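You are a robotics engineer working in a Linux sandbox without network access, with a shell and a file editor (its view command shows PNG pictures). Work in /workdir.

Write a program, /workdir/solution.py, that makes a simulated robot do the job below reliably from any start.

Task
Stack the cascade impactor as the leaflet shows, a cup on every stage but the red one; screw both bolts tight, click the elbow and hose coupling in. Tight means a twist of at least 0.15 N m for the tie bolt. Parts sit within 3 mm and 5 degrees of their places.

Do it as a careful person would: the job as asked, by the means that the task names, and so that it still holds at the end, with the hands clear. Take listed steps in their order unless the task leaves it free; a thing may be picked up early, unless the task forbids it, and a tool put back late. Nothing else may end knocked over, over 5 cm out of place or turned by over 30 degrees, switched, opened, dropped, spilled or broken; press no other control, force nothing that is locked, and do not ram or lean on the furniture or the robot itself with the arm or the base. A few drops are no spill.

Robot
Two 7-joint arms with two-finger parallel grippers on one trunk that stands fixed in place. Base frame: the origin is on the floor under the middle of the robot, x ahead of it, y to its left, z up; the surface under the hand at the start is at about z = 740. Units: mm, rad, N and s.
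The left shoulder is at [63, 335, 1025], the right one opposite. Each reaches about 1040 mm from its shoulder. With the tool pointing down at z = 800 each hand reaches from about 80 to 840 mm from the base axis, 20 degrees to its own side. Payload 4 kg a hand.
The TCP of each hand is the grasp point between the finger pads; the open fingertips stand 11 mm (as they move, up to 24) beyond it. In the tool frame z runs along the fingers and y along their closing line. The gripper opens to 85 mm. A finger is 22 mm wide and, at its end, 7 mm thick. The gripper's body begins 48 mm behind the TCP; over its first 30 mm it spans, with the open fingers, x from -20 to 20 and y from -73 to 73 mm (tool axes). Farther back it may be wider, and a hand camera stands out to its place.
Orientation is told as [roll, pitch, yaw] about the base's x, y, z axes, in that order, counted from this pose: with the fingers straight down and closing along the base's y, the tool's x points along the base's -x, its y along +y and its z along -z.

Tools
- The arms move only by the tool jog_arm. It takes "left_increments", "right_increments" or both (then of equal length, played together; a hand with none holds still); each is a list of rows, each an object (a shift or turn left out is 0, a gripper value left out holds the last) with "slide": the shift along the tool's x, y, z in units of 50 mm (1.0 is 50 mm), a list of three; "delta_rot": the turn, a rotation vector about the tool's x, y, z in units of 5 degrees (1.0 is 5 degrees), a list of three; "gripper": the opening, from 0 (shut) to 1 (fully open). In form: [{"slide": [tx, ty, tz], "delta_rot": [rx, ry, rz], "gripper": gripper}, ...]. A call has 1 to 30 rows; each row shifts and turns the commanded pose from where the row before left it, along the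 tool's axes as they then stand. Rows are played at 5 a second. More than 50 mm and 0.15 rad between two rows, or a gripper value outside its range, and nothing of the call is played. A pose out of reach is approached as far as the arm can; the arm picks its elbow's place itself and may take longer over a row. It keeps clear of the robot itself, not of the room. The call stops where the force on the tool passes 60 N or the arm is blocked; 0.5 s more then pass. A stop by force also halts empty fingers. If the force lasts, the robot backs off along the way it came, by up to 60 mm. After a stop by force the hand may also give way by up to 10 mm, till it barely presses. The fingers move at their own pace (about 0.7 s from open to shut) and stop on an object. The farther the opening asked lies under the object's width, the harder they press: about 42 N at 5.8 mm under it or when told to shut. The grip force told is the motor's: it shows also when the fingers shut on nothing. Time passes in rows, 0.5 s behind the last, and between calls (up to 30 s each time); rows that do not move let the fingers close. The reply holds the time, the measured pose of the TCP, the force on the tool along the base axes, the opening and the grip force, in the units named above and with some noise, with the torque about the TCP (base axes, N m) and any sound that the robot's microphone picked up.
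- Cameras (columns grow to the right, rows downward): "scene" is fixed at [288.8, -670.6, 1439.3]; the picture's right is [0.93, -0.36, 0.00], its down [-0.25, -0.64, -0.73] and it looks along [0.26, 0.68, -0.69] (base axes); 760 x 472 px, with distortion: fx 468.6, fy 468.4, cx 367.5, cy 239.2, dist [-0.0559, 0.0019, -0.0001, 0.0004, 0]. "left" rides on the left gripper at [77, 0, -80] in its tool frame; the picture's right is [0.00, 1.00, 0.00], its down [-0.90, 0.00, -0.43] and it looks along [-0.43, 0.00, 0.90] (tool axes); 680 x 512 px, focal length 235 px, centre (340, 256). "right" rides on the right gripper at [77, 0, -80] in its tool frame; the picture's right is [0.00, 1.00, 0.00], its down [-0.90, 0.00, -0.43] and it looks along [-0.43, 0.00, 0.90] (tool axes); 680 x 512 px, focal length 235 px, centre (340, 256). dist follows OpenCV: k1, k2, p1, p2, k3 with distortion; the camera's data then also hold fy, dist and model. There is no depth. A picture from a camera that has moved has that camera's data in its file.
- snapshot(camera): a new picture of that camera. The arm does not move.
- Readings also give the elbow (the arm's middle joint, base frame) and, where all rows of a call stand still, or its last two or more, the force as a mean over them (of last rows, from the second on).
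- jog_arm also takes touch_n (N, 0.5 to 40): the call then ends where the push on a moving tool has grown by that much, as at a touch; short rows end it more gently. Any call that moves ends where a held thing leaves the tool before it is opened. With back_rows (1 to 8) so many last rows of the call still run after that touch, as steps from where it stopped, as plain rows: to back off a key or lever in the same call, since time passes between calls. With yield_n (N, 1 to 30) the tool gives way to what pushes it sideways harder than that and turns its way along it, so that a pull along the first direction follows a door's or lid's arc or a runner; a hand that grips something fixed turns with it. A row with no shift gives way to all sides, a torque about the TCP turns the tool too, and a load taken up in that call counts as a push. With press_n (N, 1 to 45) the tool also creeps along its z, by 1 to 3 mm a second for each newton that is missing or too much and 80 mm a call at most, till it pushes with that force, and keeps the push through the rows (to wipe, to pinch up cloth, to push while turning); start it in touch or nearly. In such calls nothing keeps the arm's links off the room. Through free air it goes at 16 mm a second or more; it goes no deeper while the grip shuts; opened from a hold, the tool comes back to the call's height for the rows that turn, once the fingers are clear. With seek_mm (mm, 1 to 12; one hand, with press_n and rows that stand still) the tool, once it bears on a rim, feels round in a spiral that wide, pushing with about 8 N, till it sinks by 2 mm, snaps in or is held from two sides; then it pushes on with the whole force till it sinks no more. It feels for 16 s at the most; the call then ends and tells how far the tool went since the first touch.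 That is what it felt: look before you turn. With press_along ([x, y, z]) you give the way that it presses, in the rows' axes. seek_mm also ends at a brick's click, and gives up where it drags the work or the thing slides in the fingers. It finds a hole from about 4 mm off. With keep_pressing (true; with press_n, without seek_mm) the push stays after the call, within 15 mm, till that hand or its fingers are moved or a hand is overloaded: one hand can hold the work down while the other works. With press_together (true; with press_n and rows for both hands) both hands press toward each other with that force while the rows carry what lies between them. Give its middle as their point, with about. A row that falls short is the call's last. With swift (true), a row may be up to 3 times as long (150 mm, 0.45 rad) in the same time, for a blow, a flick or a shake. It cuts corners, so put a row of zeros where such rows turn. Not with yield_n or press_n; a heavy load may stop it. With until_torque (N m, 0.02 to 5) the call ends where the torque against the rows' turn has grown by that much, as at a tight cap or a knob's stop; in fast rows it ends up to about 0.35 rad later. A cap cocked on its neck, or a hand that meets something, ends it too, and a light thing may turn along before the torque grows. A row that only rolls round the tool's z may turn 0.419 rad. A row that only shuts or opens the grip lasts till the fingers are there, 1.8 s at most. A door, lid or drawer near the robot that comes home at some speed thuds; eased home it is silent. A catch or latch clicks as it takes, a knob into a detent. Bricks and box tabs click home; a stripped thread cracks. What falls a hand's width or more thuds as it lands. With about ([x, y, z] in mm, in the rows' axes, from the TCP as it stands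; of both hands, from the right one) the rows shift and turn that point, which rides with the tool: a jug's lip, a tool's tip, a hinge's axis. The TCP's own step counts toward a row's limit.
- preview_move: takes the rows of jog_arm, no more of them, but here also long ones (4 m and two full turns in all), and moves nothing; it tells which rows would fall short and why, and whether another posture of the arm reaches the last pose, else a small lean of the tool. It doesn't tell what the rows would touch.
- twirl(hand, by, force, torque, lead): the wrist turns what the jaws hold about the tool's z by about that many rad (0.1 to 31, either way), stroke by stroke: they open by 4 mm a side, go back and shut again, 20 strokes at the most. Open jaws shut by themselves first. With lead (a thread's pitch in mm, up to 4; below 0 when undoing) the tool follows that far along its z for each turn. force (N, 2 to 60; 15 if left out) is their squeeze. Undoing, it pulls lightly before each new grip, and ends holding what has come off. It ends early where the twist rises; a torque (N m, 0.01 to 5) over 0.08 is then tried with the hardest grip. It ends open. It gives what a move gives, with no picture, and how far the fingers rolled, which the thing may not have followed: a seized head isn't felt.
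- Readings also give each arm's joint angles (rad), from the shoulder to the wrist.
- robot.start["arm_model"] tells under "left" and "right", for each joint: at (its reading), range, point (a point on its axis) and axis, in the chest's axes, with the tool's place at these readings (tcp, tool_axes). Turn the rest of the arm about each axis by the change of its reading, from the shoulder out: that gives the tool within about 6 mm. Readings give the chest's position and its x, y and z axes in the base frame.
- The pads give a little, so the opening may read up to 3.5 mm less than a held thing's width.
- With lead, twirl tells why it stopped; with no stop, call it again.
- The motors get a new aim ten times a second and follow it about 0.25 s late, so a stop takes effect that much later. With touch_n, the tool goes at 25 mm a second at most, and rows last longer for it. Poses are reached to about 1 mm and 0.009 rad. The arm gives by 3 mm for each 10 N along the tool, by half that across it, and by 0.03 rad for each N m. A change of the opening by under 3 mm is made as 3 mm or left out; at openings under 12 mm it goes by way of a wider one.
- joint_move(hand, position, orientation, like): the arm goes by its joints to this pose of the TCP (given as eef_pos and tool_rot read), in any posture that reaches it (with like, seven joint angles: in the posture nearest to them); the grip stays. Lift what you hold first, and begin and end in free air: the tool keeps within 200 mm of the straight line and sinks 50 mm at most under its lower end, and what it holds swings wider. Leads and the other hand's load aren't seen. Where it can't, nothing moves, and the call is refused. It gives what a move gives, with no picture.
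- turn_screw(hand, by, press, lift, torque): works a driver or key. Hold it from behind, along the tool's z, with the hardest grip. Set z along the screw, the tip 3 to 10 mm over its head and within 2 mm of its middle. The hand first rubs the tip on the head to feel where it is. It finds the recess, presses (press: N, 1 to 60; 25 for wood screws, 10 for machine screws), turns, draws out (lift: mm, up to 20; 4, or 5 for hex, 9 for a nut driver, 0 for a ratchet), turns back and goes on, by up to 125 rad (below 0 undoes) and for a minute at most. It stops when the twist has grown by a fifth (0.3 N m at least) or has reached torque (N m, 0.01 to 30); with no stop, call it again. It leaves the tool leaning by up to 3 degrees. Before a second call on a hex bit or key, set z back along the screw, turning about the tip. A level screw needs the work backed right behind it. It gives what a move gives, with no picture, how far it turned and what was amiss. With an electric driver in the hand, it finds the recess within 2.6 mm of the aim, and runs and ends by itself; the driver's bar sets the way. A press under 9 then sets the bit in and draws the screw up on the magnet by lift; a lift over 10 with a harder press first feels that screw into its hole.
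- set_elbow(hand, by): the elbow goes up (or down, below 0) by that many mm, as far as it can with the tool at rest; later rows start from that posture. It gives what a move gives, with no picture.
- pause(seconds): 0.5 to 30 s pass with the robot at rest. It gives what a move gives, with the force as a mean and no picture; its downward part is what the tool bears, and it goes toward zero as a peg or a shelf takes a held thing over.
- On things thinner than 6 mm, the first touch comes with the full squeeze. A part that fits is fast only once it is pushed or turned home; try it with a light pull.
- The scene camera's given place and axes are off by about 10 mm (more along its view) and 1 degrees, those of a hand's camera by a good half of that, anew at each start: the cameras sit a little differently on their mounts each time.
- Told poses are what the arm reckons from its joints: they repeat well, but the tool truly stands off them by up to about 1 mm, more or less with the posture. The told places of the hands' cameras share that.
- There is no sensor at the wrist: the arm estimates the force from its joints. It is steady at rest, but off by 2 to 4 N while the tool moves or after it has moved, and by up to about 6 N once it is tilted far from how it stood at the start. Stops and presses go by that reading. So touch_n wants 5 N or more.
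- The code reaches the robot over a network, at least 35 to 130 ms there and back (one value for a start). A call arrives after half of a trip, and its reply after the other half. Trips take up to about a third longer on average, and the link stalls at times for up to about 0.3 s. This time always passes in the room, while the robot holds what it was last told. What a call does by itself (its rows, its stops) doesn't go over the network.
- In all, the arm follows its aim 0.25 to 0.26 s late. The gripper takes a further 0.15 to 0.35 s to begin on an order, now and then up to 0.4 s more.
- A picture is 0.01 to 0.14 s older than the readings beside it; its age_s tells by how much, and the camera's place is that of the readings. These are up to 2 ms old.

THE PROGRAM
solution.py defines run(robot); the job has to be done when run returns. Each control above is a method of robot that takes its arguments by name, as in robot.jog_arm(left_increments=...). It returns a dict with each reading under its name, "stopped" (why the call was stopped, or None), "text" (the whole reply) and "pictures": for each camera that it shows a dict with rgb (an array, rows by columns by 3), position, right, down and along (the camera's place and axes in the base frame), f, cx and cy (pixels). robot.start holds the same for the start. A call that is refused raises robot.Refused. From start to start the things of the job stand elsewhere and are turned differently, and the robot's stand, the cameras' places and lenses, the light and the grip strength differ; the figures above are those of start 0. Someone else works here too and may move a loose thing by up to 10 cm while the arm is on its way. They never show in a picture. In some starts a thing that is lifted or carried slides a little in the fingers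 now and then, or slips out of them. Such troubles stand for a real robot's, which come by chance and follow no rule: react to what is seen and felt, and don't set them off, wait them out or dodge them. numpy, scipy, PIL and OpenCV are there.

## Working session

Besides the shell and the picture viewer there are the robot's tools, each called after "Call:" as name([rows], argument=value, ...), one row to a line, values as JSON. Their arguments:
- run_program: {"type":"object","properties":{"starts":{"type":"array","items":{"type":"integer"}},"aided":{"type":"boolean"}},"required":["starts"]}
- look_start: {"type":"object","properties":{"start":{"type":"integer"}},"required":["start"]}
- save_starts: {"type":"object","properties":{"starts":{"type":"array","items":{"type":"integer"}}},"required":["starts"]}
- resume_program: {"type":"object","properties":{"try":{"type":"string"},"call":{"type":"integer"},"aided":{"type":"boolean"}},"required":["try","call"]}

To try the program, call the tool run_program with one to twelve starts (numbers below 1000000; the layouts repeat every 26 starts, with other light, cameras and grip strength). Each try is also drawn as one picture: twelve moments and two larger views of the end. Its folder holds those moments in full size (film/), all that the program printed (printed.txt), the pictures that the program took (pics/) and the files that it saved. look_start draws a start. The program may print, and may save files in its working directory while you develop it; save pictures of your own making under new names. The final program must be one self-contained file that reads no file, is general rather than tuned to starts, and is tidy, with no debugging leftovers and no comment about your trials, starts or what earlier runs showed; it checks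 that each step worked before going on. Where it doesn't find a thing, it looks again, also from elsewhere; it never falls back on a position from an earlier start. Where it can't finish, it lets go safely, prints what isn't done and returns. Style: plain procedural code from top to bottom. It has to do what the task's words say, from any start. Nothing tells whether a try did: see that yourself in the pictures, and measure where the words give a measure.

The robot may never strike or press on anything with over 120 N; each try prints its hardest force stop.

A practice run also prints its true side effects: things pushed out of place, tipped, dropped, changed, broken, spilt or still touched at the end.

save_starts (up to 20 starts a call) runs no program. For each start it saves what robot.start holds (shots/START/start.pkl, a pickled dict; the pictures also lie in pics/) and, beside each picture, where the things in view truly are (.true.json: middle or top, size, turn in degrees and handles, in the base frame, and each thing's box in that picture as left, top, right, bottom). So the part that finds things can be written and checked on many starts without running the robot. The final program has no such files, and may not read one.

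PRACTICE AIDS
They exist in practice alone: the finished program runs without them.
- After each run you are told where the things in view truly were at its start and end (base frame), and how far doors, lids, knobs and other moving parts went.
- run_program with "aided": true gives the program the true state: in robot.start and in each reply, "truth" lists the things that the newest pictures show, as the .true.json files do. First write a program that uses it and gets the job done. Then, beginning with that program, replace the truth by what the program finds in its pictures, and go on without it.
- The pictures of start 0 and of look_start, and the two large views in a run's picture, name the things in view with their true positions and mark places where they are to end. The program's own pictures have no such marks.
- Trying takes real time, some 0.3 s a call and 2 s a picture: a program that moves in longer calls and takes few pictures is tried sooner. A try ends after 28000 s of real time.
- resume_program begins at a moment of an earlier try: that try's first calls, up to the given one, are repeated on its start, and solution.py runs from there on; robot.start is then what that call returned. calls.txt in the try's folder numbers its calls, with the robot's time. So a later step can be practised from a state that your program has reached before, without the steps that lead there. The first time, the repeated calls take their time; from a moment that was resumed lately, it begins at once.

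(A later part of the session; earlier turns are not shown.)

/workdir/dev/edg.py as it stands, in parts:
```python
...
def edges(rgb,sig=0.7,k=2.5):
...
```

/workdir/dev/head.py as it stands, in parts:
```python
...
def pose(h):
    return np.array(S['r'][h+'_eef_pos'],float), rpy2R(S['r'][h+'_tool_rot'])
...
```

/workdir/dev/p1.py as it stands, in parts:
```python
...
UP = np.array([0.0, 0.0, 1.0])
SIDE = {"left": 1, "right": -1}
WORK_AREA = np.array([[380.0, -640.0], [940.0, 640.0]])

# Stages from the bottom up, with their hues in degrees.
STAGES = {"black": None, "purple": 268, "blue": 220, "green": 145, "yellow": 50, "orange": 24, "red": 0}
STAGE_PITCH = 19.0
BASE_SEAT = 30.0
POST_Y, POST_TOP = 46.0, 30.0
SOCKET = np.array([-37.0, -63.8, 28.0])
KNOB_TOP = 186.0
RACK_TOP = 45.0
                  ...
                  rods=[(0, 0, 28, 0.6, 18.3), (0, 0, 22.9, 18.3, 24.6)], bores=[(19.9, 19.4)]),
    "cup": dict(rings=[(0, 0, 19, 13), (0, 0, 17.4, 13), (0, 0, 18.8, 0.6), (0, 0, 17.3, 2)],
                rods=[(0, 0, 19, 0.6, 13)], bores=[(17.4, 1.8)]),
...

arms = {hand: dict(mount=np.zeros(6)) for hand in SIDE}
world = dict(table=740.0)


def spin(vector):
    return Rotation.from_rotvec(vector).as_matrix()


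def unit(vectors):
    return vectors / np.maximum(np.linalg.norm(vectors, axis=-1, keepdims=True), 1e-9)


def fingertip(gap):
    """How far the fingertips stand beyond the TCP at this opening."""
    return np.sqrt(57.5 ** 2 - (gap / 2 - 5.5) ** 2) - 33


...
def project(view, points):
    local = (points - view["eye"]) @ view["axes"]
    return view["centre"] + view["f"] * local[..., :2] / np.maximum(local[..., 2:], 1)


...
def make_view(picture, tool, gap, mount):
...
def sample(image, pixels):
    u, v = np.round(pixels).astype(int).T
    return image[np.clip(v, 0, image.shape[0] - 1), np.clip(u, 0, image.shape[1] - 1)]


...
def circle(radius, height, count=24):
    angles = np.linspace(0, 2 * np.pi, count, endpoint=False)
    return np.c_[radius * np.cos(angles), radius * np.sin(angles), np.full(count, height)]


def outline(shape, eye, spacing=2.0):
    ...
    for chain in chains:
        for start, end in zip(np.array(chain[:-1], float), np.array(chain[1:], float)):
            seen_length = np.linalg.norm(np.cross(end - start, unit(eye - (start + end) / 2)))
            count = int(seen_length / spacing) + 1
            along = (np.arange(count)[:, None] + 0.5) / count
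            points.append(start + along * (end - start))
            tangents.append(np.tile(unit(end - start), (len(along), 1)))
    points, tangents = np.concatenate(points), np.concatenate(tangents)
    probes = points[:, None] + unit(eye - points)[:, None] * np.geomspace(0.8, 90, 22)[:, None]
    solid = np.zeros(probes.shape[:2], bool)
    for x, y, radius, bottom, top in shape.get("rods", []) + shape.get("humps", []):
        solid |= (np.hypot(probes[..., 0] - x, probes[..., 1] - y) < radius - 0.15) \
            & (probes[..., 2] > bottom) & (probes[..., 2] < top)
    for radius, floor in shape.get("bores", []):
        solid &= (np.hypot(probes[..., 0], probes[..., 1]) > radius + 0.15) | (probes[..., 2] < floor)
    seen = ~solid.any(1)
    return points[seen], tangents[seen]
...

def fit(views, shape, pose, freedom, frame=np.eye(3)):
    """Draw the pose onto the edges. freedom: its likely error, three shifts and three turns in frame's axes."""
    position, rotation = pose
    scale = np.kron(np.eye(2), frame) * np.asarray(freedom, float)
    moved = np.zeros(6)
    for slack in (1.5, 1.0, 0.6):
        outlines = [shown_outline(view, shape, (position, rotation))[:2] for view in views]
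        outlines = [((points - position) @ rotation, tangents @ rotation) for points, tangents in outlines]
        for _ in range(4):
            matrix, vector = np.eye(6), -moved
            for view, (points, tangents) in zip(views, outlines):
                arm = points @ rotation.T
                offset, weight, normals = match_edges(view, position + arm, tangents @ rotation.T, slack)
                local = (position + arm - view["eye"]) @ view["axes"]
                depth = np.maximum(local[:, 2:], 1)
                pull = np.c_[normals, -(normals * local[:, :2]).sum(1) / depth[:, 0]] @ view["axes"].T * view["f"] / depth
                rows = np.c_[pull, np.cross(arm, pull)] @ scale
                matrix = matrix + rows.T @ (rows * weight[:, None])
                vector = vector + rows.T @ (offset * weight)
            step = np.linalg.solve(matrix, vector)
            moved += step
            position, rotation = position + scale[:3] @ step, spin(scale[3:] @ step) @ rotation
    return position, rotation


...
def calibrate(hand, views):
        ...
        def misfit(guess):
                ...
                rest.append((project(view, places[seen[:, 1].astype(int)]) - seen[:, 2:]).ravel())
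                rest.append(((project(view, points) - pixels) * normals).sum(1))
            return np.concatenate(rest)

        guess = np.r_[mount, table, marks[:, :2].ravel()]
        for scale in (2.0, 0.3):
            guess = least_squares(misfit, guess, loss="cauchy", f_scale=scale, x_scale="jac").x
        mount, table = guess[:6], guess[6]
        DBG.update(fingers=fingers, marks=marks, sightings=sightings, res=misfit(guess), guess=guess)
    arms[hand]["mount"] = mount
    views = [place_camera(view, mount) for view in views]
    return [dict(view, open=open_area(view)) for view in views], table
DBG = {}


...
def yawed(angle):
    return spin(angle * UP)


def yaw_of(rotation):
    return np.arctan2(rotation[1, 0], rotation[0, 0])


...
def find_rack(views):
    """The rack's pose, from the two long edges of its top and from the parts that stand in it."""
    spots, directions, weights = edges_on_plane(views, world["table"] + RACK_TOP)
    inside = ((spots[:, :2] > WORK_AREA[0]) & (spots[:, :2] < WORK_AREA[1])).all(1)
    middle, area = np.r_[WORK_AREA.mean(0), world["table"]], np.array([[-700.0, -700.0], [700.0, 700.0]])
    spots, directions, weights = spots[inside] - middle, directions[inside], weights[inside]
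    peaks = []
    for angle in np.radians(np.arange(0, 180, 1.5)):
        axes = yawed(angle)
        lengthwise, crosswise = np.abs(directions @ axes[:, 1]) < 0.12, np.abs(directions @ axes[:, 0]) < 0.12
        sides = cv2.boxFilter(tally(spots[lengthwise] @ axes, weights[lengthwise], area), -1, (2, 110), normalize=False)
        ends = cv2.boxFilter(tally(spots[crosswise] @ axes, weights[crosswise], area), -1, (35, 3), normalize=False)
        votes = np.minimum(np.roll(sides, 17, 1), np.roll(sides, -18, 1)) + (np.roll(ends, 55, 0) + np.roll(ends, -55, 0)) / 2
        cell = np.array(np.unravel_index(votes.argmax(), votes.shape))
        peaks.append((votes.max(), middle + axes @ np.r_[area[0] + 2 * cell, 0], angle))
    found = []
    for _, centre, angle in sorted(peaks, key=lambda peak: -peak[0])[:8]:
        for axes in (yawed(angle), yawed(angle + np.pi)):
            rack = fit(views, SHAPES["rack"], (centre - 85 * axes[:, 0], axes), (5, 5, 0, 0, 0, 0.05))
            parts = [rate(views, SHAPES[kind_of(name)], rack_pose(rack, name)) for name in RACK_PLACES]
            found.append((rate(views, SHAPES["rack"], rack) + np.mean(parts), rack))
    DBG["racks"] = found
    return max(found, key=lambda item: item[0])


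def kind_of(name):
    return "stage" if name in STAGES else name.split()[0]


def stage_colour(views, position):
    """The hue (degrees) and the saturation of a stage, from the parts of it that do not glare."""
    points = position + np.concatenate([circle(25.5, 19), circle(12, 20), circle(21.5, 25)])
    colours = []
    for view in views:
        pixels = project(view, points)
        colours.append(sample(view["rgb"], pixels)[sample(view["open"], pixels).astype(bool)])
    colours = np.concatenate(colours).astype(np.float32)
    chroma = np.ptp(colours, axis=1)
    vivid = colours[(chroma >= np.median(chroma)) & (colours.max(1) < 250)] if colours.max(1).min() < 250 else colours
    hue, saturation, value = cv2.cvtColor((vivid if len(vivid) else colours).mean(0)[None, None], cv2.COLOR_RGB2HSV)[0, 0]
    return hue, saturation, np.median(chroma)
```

View /workdir/view/a.png

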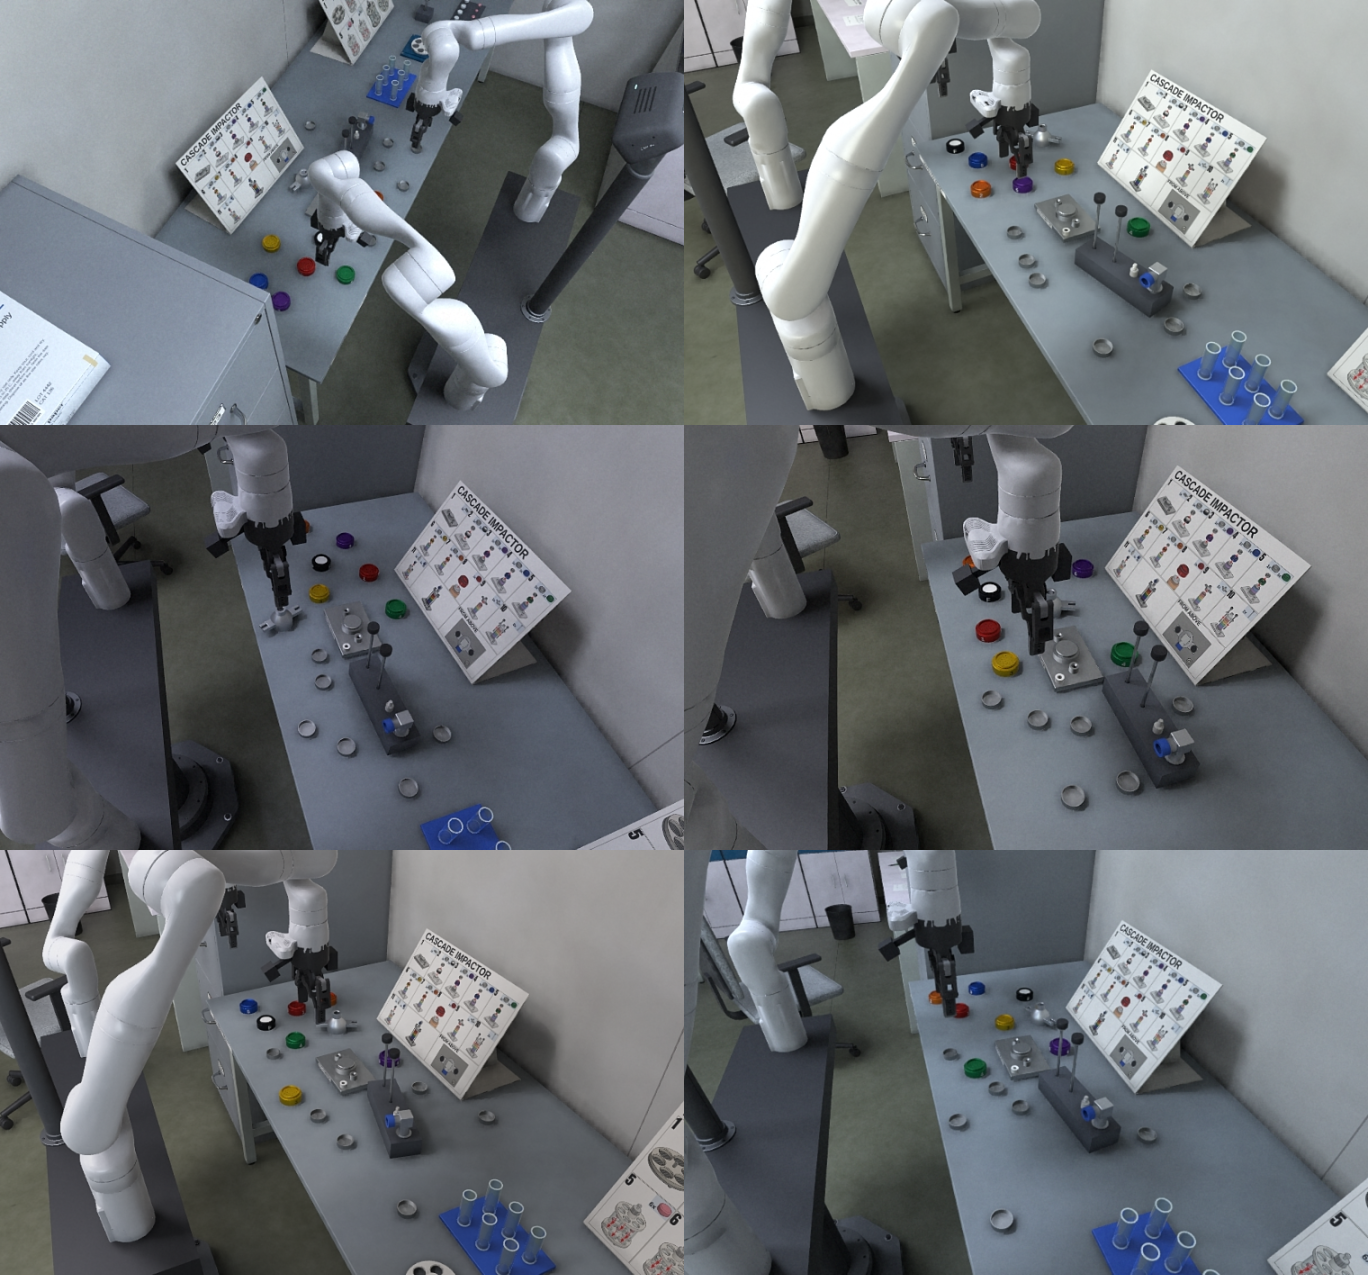

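```bash
cd /workdir; python - <<'E'
s=open('dev/p1.py').read()
s=s.replace('''def fit(views, shape, pose, freedom, frame=np.eye(3)):
    """Draw the pose onto the edges. freedom: its likely error, three shifts and three turns in frame's axes."""
    position, rotation = pose
''','''def turned(pose, turn, pivot):
    return pivot + spin(turn) @ (pose[0] - pivot), spin(turn) @ pose[1]


def fit(views, shape, pose, freedom, frame=np.eye(3), pivot=(0, 0, 0)):
    """Draw the pose onto the edges.

    freedom: its likely error, as three shifts and three turns in frame's axes about a pivot in the shape.
    """
    position, rotation = pose
''')
s=s.replace("rows = np.c_[pull, np.cross(arm, pull)] @ scale","rows = np.c_[pull, np.cross(arm - rotation @ pivot, pull)] @ scale")
s=s.replace("            position, rotation = position + scale[:3] @ step, spin(scale[3:] @ step) @ rotation\n",
"            position, rotation = turned((position, rotation), scale[3:] @ step, position + rotation @ pivot)\n            position = position + scale[:3] @ step\n")
s=s.replace("np.geomspace(0.8, 90, 22)","np.geomspace(0.8, 200, 28)")
s=s.replace('''        DBG.update(fingers=fingers, marks=marks, sightings=sightings, res=misfit(guess), guess=guess)
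''','').replace('DBG = {}\n','').replace('''    DBG["racks"] = found
''','')
s=s.replace('''    "cup": dict(rings''','''    "filled stage": dict(rings=[(0, 0, 28, 18.3), (0, 0, 22.9, 24.2), (0, 0, 28, 0.6)],
                         rods=[(0, 0, 28, 0.6, 18.3), (0, 0, 22.9, 18.3, 24.6)], humps=[(0, 0, 19, 24, 32.5)]),
    "cup": dict(rings''',1)
s=s[:s.index('def stage_colour')]+'''def stage_name(views, position):
    """The colour of the stage at this place, from its most vivid pixels."""
    points = position + np.concatenate([circle(25.5, 19), circle(12, 20), circle(21.5, 25)])
    colours = []
    for view in views:
        pixels = project(view, points)
        colours.append(sample(view["rgb"], pixels)[sample(view["open"], pixels).astype(bool)])
    colours = np.concatenate(colours).astype(np.float32)
    chroma = np.ptp(colours, axis=1)
    if np.median(chroma) < 28:
        return "black"
    vivid = colours[chroma >= np.median(chroma)].mean(0)
    hue = cv2.cvtColor(vivid[None, None], cv2.COLOR_RGB2HSV)[0, 0, 0]
    return min(HUES, key=lambda name: abs((hue - HUES[name] + 180) % 360 - 180))
'''
s=s.replace('''# Stages from the bottom up, with their hues in degrees.
STAGES = {"black": None, "purple": 268, "blue": 220, "green": 145, "yellow": 50, "orange": 24, "red": 0}
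STAGE_PITCH = 19.0
''','''STAGES = ["black", "purple", "blue", "green", "yellow", "orange", "red"]
HUES = {"purple": 268, "blue": 220, "green": 145, "yellow": 50, "orange": 24, "red": 0}
STAGE_PITCH = 19.0
CUP_SEAT = 19.5
ELBOW_SEAT = 45.5
BOLT_SEAT, BOLT_HOME = 28.0, 22.0
COUPLING_SEAT = 17.0
''')
s=s.replace('''arms = {hand: dict(mount=np.zeros(6)) for hand in SIDE}
world = dict(table=740.0)
''','''# Bulk to keep clear of, as upright prisms: (x, y, half length, half width, rounding, bottom, top).
BODIES = {
    "stage": [(0, 0, 0, 0, 28, 0, 25)],
    "cup": [(0, 0, 0, 0, 19, 0, 13)],
    "cone": [(0, 0, 0, 0, 28, 0, 28), (0, 0, 0, 0, 21, 28, 37), (0, 0, 0, 0, 14, 37, 58), (0, 0, 11.5, 59, 0, 17, 26)],
    "base": [(0, 0, 52, 80, 0, 0, 13), (0, 0, 0, 0, 28, 13, 35), (*SOCKET[:2], 0, 0, 9, 13, SOCKET[2]),
             (0, POST_Y, 0, 0, 10, 13, POST_TOP), (0, -POST_Y, 0, 0, 10, 13, POST_TOP)],
    "bolt": [(0, 0, 0, 0, 3, 0, KNOB_TOP - 16), (0, 0, 0, 0, 12, KNOB_TOP - 16, KNOB_TOP)],
    "coupling": [(0, 0, 0, 0, 8.3, 0, 40)],
    "elbow": [(0, 0, 0, 0, 17, 0, 70), (28, 0, 14, 14, 0, 40, 72)],
    "rack": [(85, 0, 110, 35, 0, 0, RACK_TOP)],
}

# How each kind is held. width: between the pads; opening: on the way in; low: the fingers' lowest corner
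# above the part's origin; lift: what frees it; looks: in how many turns about its axis it looks alike;
# turns and tilts: the hand's choices, in degrees.
GRIPS = {
    "stage": dict(width=56, opening=76, low=4, lift=25, looks=24, turns=[0], tilts=range(0, 41, 5)),
    "cup": dict(width=38, opening=58, low=5.2, lift=25, looks=24, turns=[0], tilts=range(0, 41, 5)),
    "cone": dict(width=28, opening=50, low=45, lift=25, looks=2, turns=range(0, 180, 10), tilts=range(0, 41, 5)),
    "bolt": dict(width=24, opening=44, low=174, lift=52, looks=24, turns=[0], tilts=range(0, 31, 5)),
    "elbow": dict(width=28, opening=50, low=47, lift=28, looks=1, turns=[180], tilts=range(0, 36, 5)),
    "coupling": dict(width=16.5, opening=36, low=14, lift=25, looks=24, turns=[0], tilts=range(-25, -14, 5)),
}

arms = {hand: dict(mount=np.zeros(6), held=None) for hand in SIDE}
world = dict(table=740.0)
parts = {}
stack = []
''')
open('dev/p1.py','w').write(s)
E
cat > dev/p2.py <<'E'


# ---------------------------------------------------------------- planning
# A stance of a hand is (x, y, z, heading, tilt): its camera is on the side of heading, and its fingers tilt that way.

def attitude(heading, tilt):
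    angles = np.stack(np.broadcast_arrays(heading, -np.asarray(tilt)), -1)
    return Rotation.from_euler("ZY", angles).as_matrix() @ np.diag([1.0, -1.0, -1.0])


def pose_of(stance):
    return np.array(stance[:3], float), attitude(stance[3], stance[4])


def stance_of(pose):
    position, rotation = pose
    return np.r_[position, np.arctan2(rotation[0, 1], -rotation[1, 1]), np.arctan2(rotation[2, 0], -rotation[2, 2])]


def raised(stances, height):
    return stances + np.array([0, 0, height, 0, 0])


def wrapped(angle):
    return (angle + np.pi) % (2 * np.pi) - np.pi


def compose(outer, inner):
    return outer[0] + outer[1] @ inner[0], outer[1] @ inner[1]


def relative(outer, pose):
    return (pose[0] - outer[0]) @ outer[1], outer[1].T @ pose[1]


def hand_spheres(gap):
    """The hand's bulk as spheres (x, y, z, radius) in the tool's axes."""
    half, tip = gap / 2, fingertip(gap)
    finger = [(x, half + 3.5, tip - back, 5.5) for x in (6, -6) for back in (5, 18, 32)]
    finger += [(0, half + 10, tip - 25, 11), (0, half + 12, -22, 17), (0, 0.6 * half + 30, -48, 19),
               (0, 0.4 * half + 37, -72, 19), (0, 20, -55, 20), (60, 22, -145, 26)]
    body = [(0, 0, z, 39) for z in range(-88, -251, -27)]
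    body += [(80, 0, -80, 20), (80, 0, -98, 20), (55, 0, -100, 20), (-38, 0, -92, 18), (-38, 0, -115, 18)]
    return np.array(finger + [(x, -y, z, radius) for x, y, z, radius in finger] + body, float)


def load_spheres(name, load):
    """Points on a held part, as spheres without radius in the tool's axes."""
    ring = circle(1, 0, 8).round(6)
    points = np.concatenate([(x, y, z) + rounding * ring + np.sign(ring) * (half_x, half_y, 0)
                             for x, y, half_x, half_y, rounding, bottom, top in BODIES[kind_of(name)]
                             for z in np.linspace(bottom, top, int((top - bottom) / 30) + 2)])
    return np.c_[load[0] + points @ load[1].T, np.zeros(len(points))]


def obstacles(without=()):
    """The prisms of all known parts in the base frame, each with its yaw."""
    prisms = [(*(position + rotation @ (x, y, 0))[:2], *size, position[2] + bottom, position[2] + top, yaw_of(rotation))
              for name, (position, rotation) in parts.items() if name not in without
              for x, y, *size, bottom, top in BODIES[kind_of(name)]]
    return np.reshape(prisms, (-1, 8))


def unknown_ground():
    """Prisms for whatever may stand beyond the area that the parts lie in."""
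    (_, right), (far, left) = world["bounds"]
    return np.array([(x, y, 500, 500, 0, 0, 2000, 0) for x, y in ((far + 600, 0), (far, left + 590), (far, right - 590))])


def distances(points, prisms):
    x, y, half_x, half_y, rounding, bottom, top, yaw = prisms.T
    dx, dy, z = points[..., :1] - x, points[..., 1:2] - y, points[..., 2:3]
    along, across = np.abs(np.cos(yaw) * dx + np.sin(yaw) * dy), np.abs(np.cos(yaw) * dy - np.sin(yaw) * dx)
    level = np.hypot(np.maximum(along - half_x, 0), np.maximum(across - half_y, 0)) - rounding
    upright = np.maximum(bottom - z, z - top)
    return np.hypot(np.maximum(level, 0), np.maximum(upright, 0)) + np.minimum(np.maximum(level, upright), 0)


def crowding(stances, spheres, prisms):
    """A cost for each stance that grows as the spheres near the prisms; a collision costs 100 or more."""
    centres = stances[:, None, :3] + spheres[:, :3] @ attitude(stances[:, 3], stances[:, 4]).transpose(0, 2, 1)
    clearance = (distances(centres, prisms) - spheres[:, 3:]).min(1)
    return (10 * np.exp(-np.maximum(clearance, 0) / 6) + 50 * np.maximum(2 - clearance, 0)).sum(1)


def shoulder_to_wrist(hand, stances):
    fingers = attitude(stances[:, 3], stances[:, 4])[:, :, 2]
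    return stances[:, :3] - 309.5 * fingers - (60, 335 * SIDE[hand], 1025), fingers


def strain(hand, stances):
    """A cost for each stance that grows as the arm nears its full stretch, a straight wrist or the end of its roll."""
    reach, fingers = shoulder_to_wrist(hand, stances)
    length, bearing = np.linalg.norm(reach, axis=1), np.arctan2(reach[:, 1], reach[:, 0])
    forearm = np.arccos(np.clip((length ** 2 + 314 ** 2 - 421 ** 2) / (628 * length), -1, 1)) - np.arcsin(reach[:, 2] / length)
    bend = np.arctan2(-fingers[:, 2], fingers[:, 0] * np.cos(bearing) + fingers[:, 1] * np.sin(bearing)) - forearm
    roll = np.abs(stances[:, 3] - bearing)
    return (np.maximum(length - 685, 0) / 12) ** 2 + 20 * np.maximum(length - 724, 0) \
        + 20 * np.maximum(0.5 - bend, 0) + 600 * np.maximum(0.28 - bend, 0) + 500 * np.maximum(roll - 2.3, 0)


def effort(hand, stances):
    """The strain, and a liking for an upright hand that points away from its shoulder."""
    bearing = np.arctan2(stances[:, 1] - 335 * SIDE[hand], stances[:, 0] - 60)
    return strain(hand, stances) + 0.7 * (stances[:, 3] - bearing) ** 2 + 4 * stances[:, 4] ** 2


def planned_load(kind, tilt, turn):
    """The pose of an upright part in the tool's axes when it is held with this tilt and turn."""
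    grip, rotation = GRIPS[kind], attitude(0, tilt)
    corner = np.array([-11 * np.cos(tilt) * (1 - abs(tilt)) * np.copysign(1, tilt), 0, grip["low"]])
    tcp = corner + rotation @ (11 * np.copysign(1, tilt), 0, -fingertip(grip["width"]))
    return relative((tcp, rotation), (np.zeros(3), yawed(turn)))


def holding_stances(kind, load, pose):
    """The stances that hold a load upright at a pose, one for each turn in which the part looks the same."""
    tilt = np.arctan2(load[1][0, 2], -load[1][2, 2])
    looks = GRIPS[kind]["looks"]
    headings = wrapped(yaw_of(pose[1]) - yaw_of(attitude(0, tilt) @ load[1]) + 2 * np.pi * np.arange(looks) / looks)
    return np.c_[pose[0] - attitude(headings, tilt) @ load[0], headings, np.full(looks, tilt)]


def standoff(kind, stances, goal):
    """From where the hand looks at both the part it holds and the place for it."""
    stances = raised(stances, HOVER)
    if kind == "bolt":
        stances[:, :3] += 32 * unit(goal[0] - parts["base"][0] - BOLT_SEAT * UP)
    elif kind != "coupling":
        stances[:, :2] -= 65 * np.c_[np.cos(stances[:, 3]), np.sin(stances[:, 3])]
    return stances


def best_pick(hand, name, load):
    kind, prisms = kind_of(name), np.r_[obstacles([name]), unknown_ground()]
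    stances, spheres = holding_stances(kind, load, parts[name]), hand_spheres(GRIPS[kind]["opening"])
    costs = effort(hand, stances) + strain(hand, raised(stances, LOOK)) \
        + np.max([crowding(raised(stances, height), spheres, prisms) for height in (0, LOOK / 2, LOOK)], axis=0)
    return costs.min(), stances[costs.argmin()]


def best_put(hand, name, load, goal):
    kind, prisms = kind_of(name), obstacles([name])
    stances, spheres = holding_stances(kind, load, goal), hand_spheres(GRIPS[kind]["width"] + 14)
    looking = standoff(kind, stances, goal)
    costs = effort(hand, stances) + np.maximum(strain(hand, looking), strain(hand, raised(stances, LOOK))) \
        + np.maximum(crowding(stances, spheres, prisms), crowding(looking, spheres, prisms))
    if kind == "coupling":
        costs += 30 * wrapped(stances[:, 3] - yaw_of(goal[1]) + np.pi / 2) ** 2
    return costs.min(), stances[costs.argmin()]


def plan_grip(name, goal):
    """The cheapest way to bring a part to its goal: (cost, hand, load, stance to pick it in)."""
    kind, choices = kind_of(name), []
    for hand in SIDE:
        for tilt in np.radians(GRIPS[kind]["tilts"]):
            for turn in np.radians(GRIPS[kind]["turns"]):
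                load = planned_load(kind, tilt, turn)
                cost, stance = best_pick(hand, name, load)
                if cost < min((choice[0] for choice in choices), default=np.inf):
                    choices.append((cost + best_put(hand, name, load, goal)[0], hand, load, stance))
    return min(choices, key=lambda choice: choice[0])


def between(corners, spacing=20):
    """Stances all along a way."""
    counts = [int(np.linalg.norm((end - start) * (1, 1, 1, 100, 200)) / spacing) + 1 for start, end in zip(corners, corners[1:])]
    return np.concatenate([np.linspace(start, end, count + 1)[1:] for start, end, count in zip(corners, corners[1:], counts)])


def plan_way(hand, goal, opening):
    """The corners of a short and clear way from where the hand is to a stance: up, across and down."""
    arm, start = arms[hand], stance_of(arms[hand]["aim"])
    spheres, prisms = hand_spheres(max(opening, arm["gap"])), obstacles([arm["held"]])
    if arm["held"]:
        spheres = np.r_[spheres, load_spheres(arm["held"], arm["load"])]
    other = arms["left" if hand == "right" else "right"]["pose"][0]
    prisms = np.r_[prisms, [(*other[:2], 0, 0, 90, other[2] - 30, 2000, 0)]]
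    lowest = min((spheres[:, :3] @ attitude(0, stance[4])[2] - spheres[:, 3]).min() for stance in (start, goal))
    floor = max(world["table"] + 65 - lowest, min(start[2], goal[2]))
    ways = [[start, goal]] if np.linalg.norm(goal[:2] - start[:2]) < 40 or min(start[2], goal[2]) >= floor + 1e-3 else []
    for height in floor + np.arange(0, 270, 30):
        first, last = (np.r_[stance[:2], max(stance[2], height), stance[3:]] for stance in (start, goal))
        ways.append([start, first, last, goal])
        for aside in np.r_[circle(90, 0, 8), circle(180, 0, 8)]:
            middle = (first + last) / 2 + np.r_[aside, 0, 0]
            middle[1:3] = np.clip(middle[1], *world["bounds"][:, 1]), max(first[2], last[2])
            ways.append([start, first, middle, last, goal])
    best = (np.inf, None)
    for length, way in sorted(((np.linalg.norm(np.diff(way, axis=0)[:, :3], axis=1).sum(), way) for way in ways), key=lambda item: item[0]):
        stances = between(way)
        cost = length / 50 + strain(hand, stances).max()
        if cost < best[0]:
            cost += crowding(stances, spheres, prisms).sum()
        if cost < best[0]:
            best = (cost, way[1:])
    if best[0] > 60: print("    way cost", round(best[0]), np.round(best[1], 2).tolist())  # DBG
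    return best[1]


# ---------------------------------------------------------------- moving

def read(reply):
    """Keep the readings of a reply."""
    for hand, arm in arms.items():
        rotation = Rotation.from_euler("xyz", reply[hand + "_tool_rot"]).as_matrix() @ np.diag([-1.0, 1.0, -1.0])
        arm.update(pose=(np.array(reply[hand + "_eef_pos"], float), rotation), gap=reply[hand + "_finger_gap"],
                   force=np.array(reply[hand + "_wrist_force"], float), roll=reply[hand + "_joint angles"][6])
    world["reply"] = reply  # DBG
    return reply


def jog(robot, hand, rows, **options):
    """Play rows. Raises RuntimeError where a held part is lost or the arm is stopped unasked."""
    arm = arms[hand]
    for first in range(0, len(rows), 30):
        reply = read(robot.jog_arm(**{hand + "_increments": rows[first:first + 30]}, **options))
        if "heard" in reply["text"]: print("    ", [l for l in reply["text"].split("\n") if "heard" in l])  # DBG
        if reply["stopped"]:
            arm["aim"] = (arm["pose"][0], arm["aim"][1]) if "touch_n" in options else arm["pose"]
            break
    name = arm["held"]
    if name and (arm["gap"] < GRIPS[kind_of(name)]["width"] - 4 or "left the tool" in (reply["stopped"] or "")):
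        parts[name] = (np.r_[compose(arm["pose"], arm["load"])[0][:2], world["table"]], parts[name][1])
        arm["held"] = None
        raise RuntimeError(f"{name} slipped out of the fingers")
    if reply["stopped"] and "touch_n" not in options:
        raise RuntimeError(f"the {hand} arm was stopped: {reply['stopped']}")
    return reply


def still(count):
    return [dict(slide=[0, 0, 0])] * count


def move(robot, hand, poses, step=35, opening=None, settle=3, **options):
    """Go through these poses in straight lines, step mm a row, and let the arm settle."""
    arm, rows = arms[hand], []
    for position, rotation in poses:
        start, axes = arm["aim"]
        turn = Rotation.from_matrix(axes.T @ rotation).as_rotvec()
        count = int(np.ceil(max(np.linalg.norm(position - start) / step, np.linalg.norm(turn) / 0.12) - 0.01))
        for row in range(count):
            slide = (position - start) / count @ axes @ spin(turn * row / count)
            rows.append(dict(slide=(slide / 50).tolist(), delta_rot=(np.degrees(turn) / count / 5).tolist()))
        if count:
            arm["aim"] = (position, rotation)
            rows += still(1)
    rows += still(settle)
    if opening is not None:
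        rows[0] = dict(rows[0], gripper=opening / 85)
    reply = jog(robot, hand, rows, **options)
    miss, twist = relative(arm["aim"], arm["pose"])
    if np.linalg.norm(miss) > 2 or Rotation.from_matrix(twist).magnitude() > 0.02:
        print("    resync", hand, miss.round(1), round(Rotation.from_matrix(twist).magnitude(), 3))  # DBG
        arm["aim"] = arm["pose"]
    return reply


def shift(robot, hand, *vectors, **options):
    """Move by these vectors, one after the other, without turning."""
    position, rotation = arms[hand]["aim"]
    return move(robot, hand, [(position + vector, rotation) for vector in np.cumsum(vectors, axis=0)], **options)


def travel(robot, hand, stance, opening=None):
    """Go to a stance by a clear way, with the other hand out of it."""
    for other in SIDE:
        if other != hand:
            park(robot, other)
    arms[hand]["parked"] = False
    for _ in range(2):
        way = plan_way(hand, stance, opening or 0)
        move(robot, hand, [pose_of(corner) for corner in way], opening=opening)
        if np.linalg.norm(arms[hand]["pose"][0] - stance[:3]) < 4:
            return
    raise RuntimeError(f"the {hand} hand does not get to {stance[:3].round()}")


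def rest_stance(hand):
    return np.array([380, 290 * SIDE[hand], 1040, 0, 0.0])


def lift_elbow(robot, hand):
    read(robot.set_elbow(hand=hand, by=200))
    arms[hand]["aim"] = arms[hand]["pose"]


def park(robot, hand):
    if not arms[hand]["parked"]:
        move(robot, hand, [pose_of(corner) for corner in plan_way(hand, rest_stance(hand), 0)], settle=1)
        lift_elbow(robot, hand)
        arms[hand]["parked"] = True


def unfold(robot, hand):
    """From the start pose: go to rest and roll the wrist to the middle of its range, camera outward."""
    arm = arms[hand]
    move(robot, hand, [(rest_stance(hand)[:3], arm["aim"][1])], opening=85)
    position, rotation = arm["aim"]
    roll = -SIDE[hand] * arm["roll"]
    rolled = [(position, rotation @ spin(share * roll * UP)) for share in (0.5, 1)]
    move(robot, hand, rolled + [pose_of(rest_stance(hand))])
    lift_elbow(robot, hand)
    arm["parked"] = True


def set_fingers(robot, hand, opening):
    jog(robot, hand, [dict(gripper=max(opening, 0) / 85)])


def missing(hand, point, goal):
    """The shift that brings a point of the tool to a goal."""
    position, rotation = arms[hand]["pose"]
    return goal - position - rotation @ point


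def press(robot, hand, force, rows, **options):
    """Push straight down with a force. Returns the reply's text."""
    down = (-UP @ arms[hand]["aim"][1]).tolist()
    return jog(robot, hand, still(rows), press_n=force, press_along=down, **options)["text"]


def look(robot, hand):
    arm = arms[hand]
    reply = robot.snapshot(camera=hand)
    world["truth"] = reply.get("truth", [])  # DBG
    return make_view(reply["pictures"][hand], arm["pose"], arm["gap"], arm["mount"])
E
python - <<'E'
s=open('/workdir/dev/p1.py').read()
s=s.replace('''WORK_AREA = np.array([[380.0, -640.0], [940.0, 640.0]])
''','''WORK_AREA = np.array([[380.0, -640.0], [940.0, 640.0]])
LOOK = 55.0
HOVER = 24.0
''')
open('/workdir/dev/p1.py','w').write(s)
E
```

```text
(no output)
```

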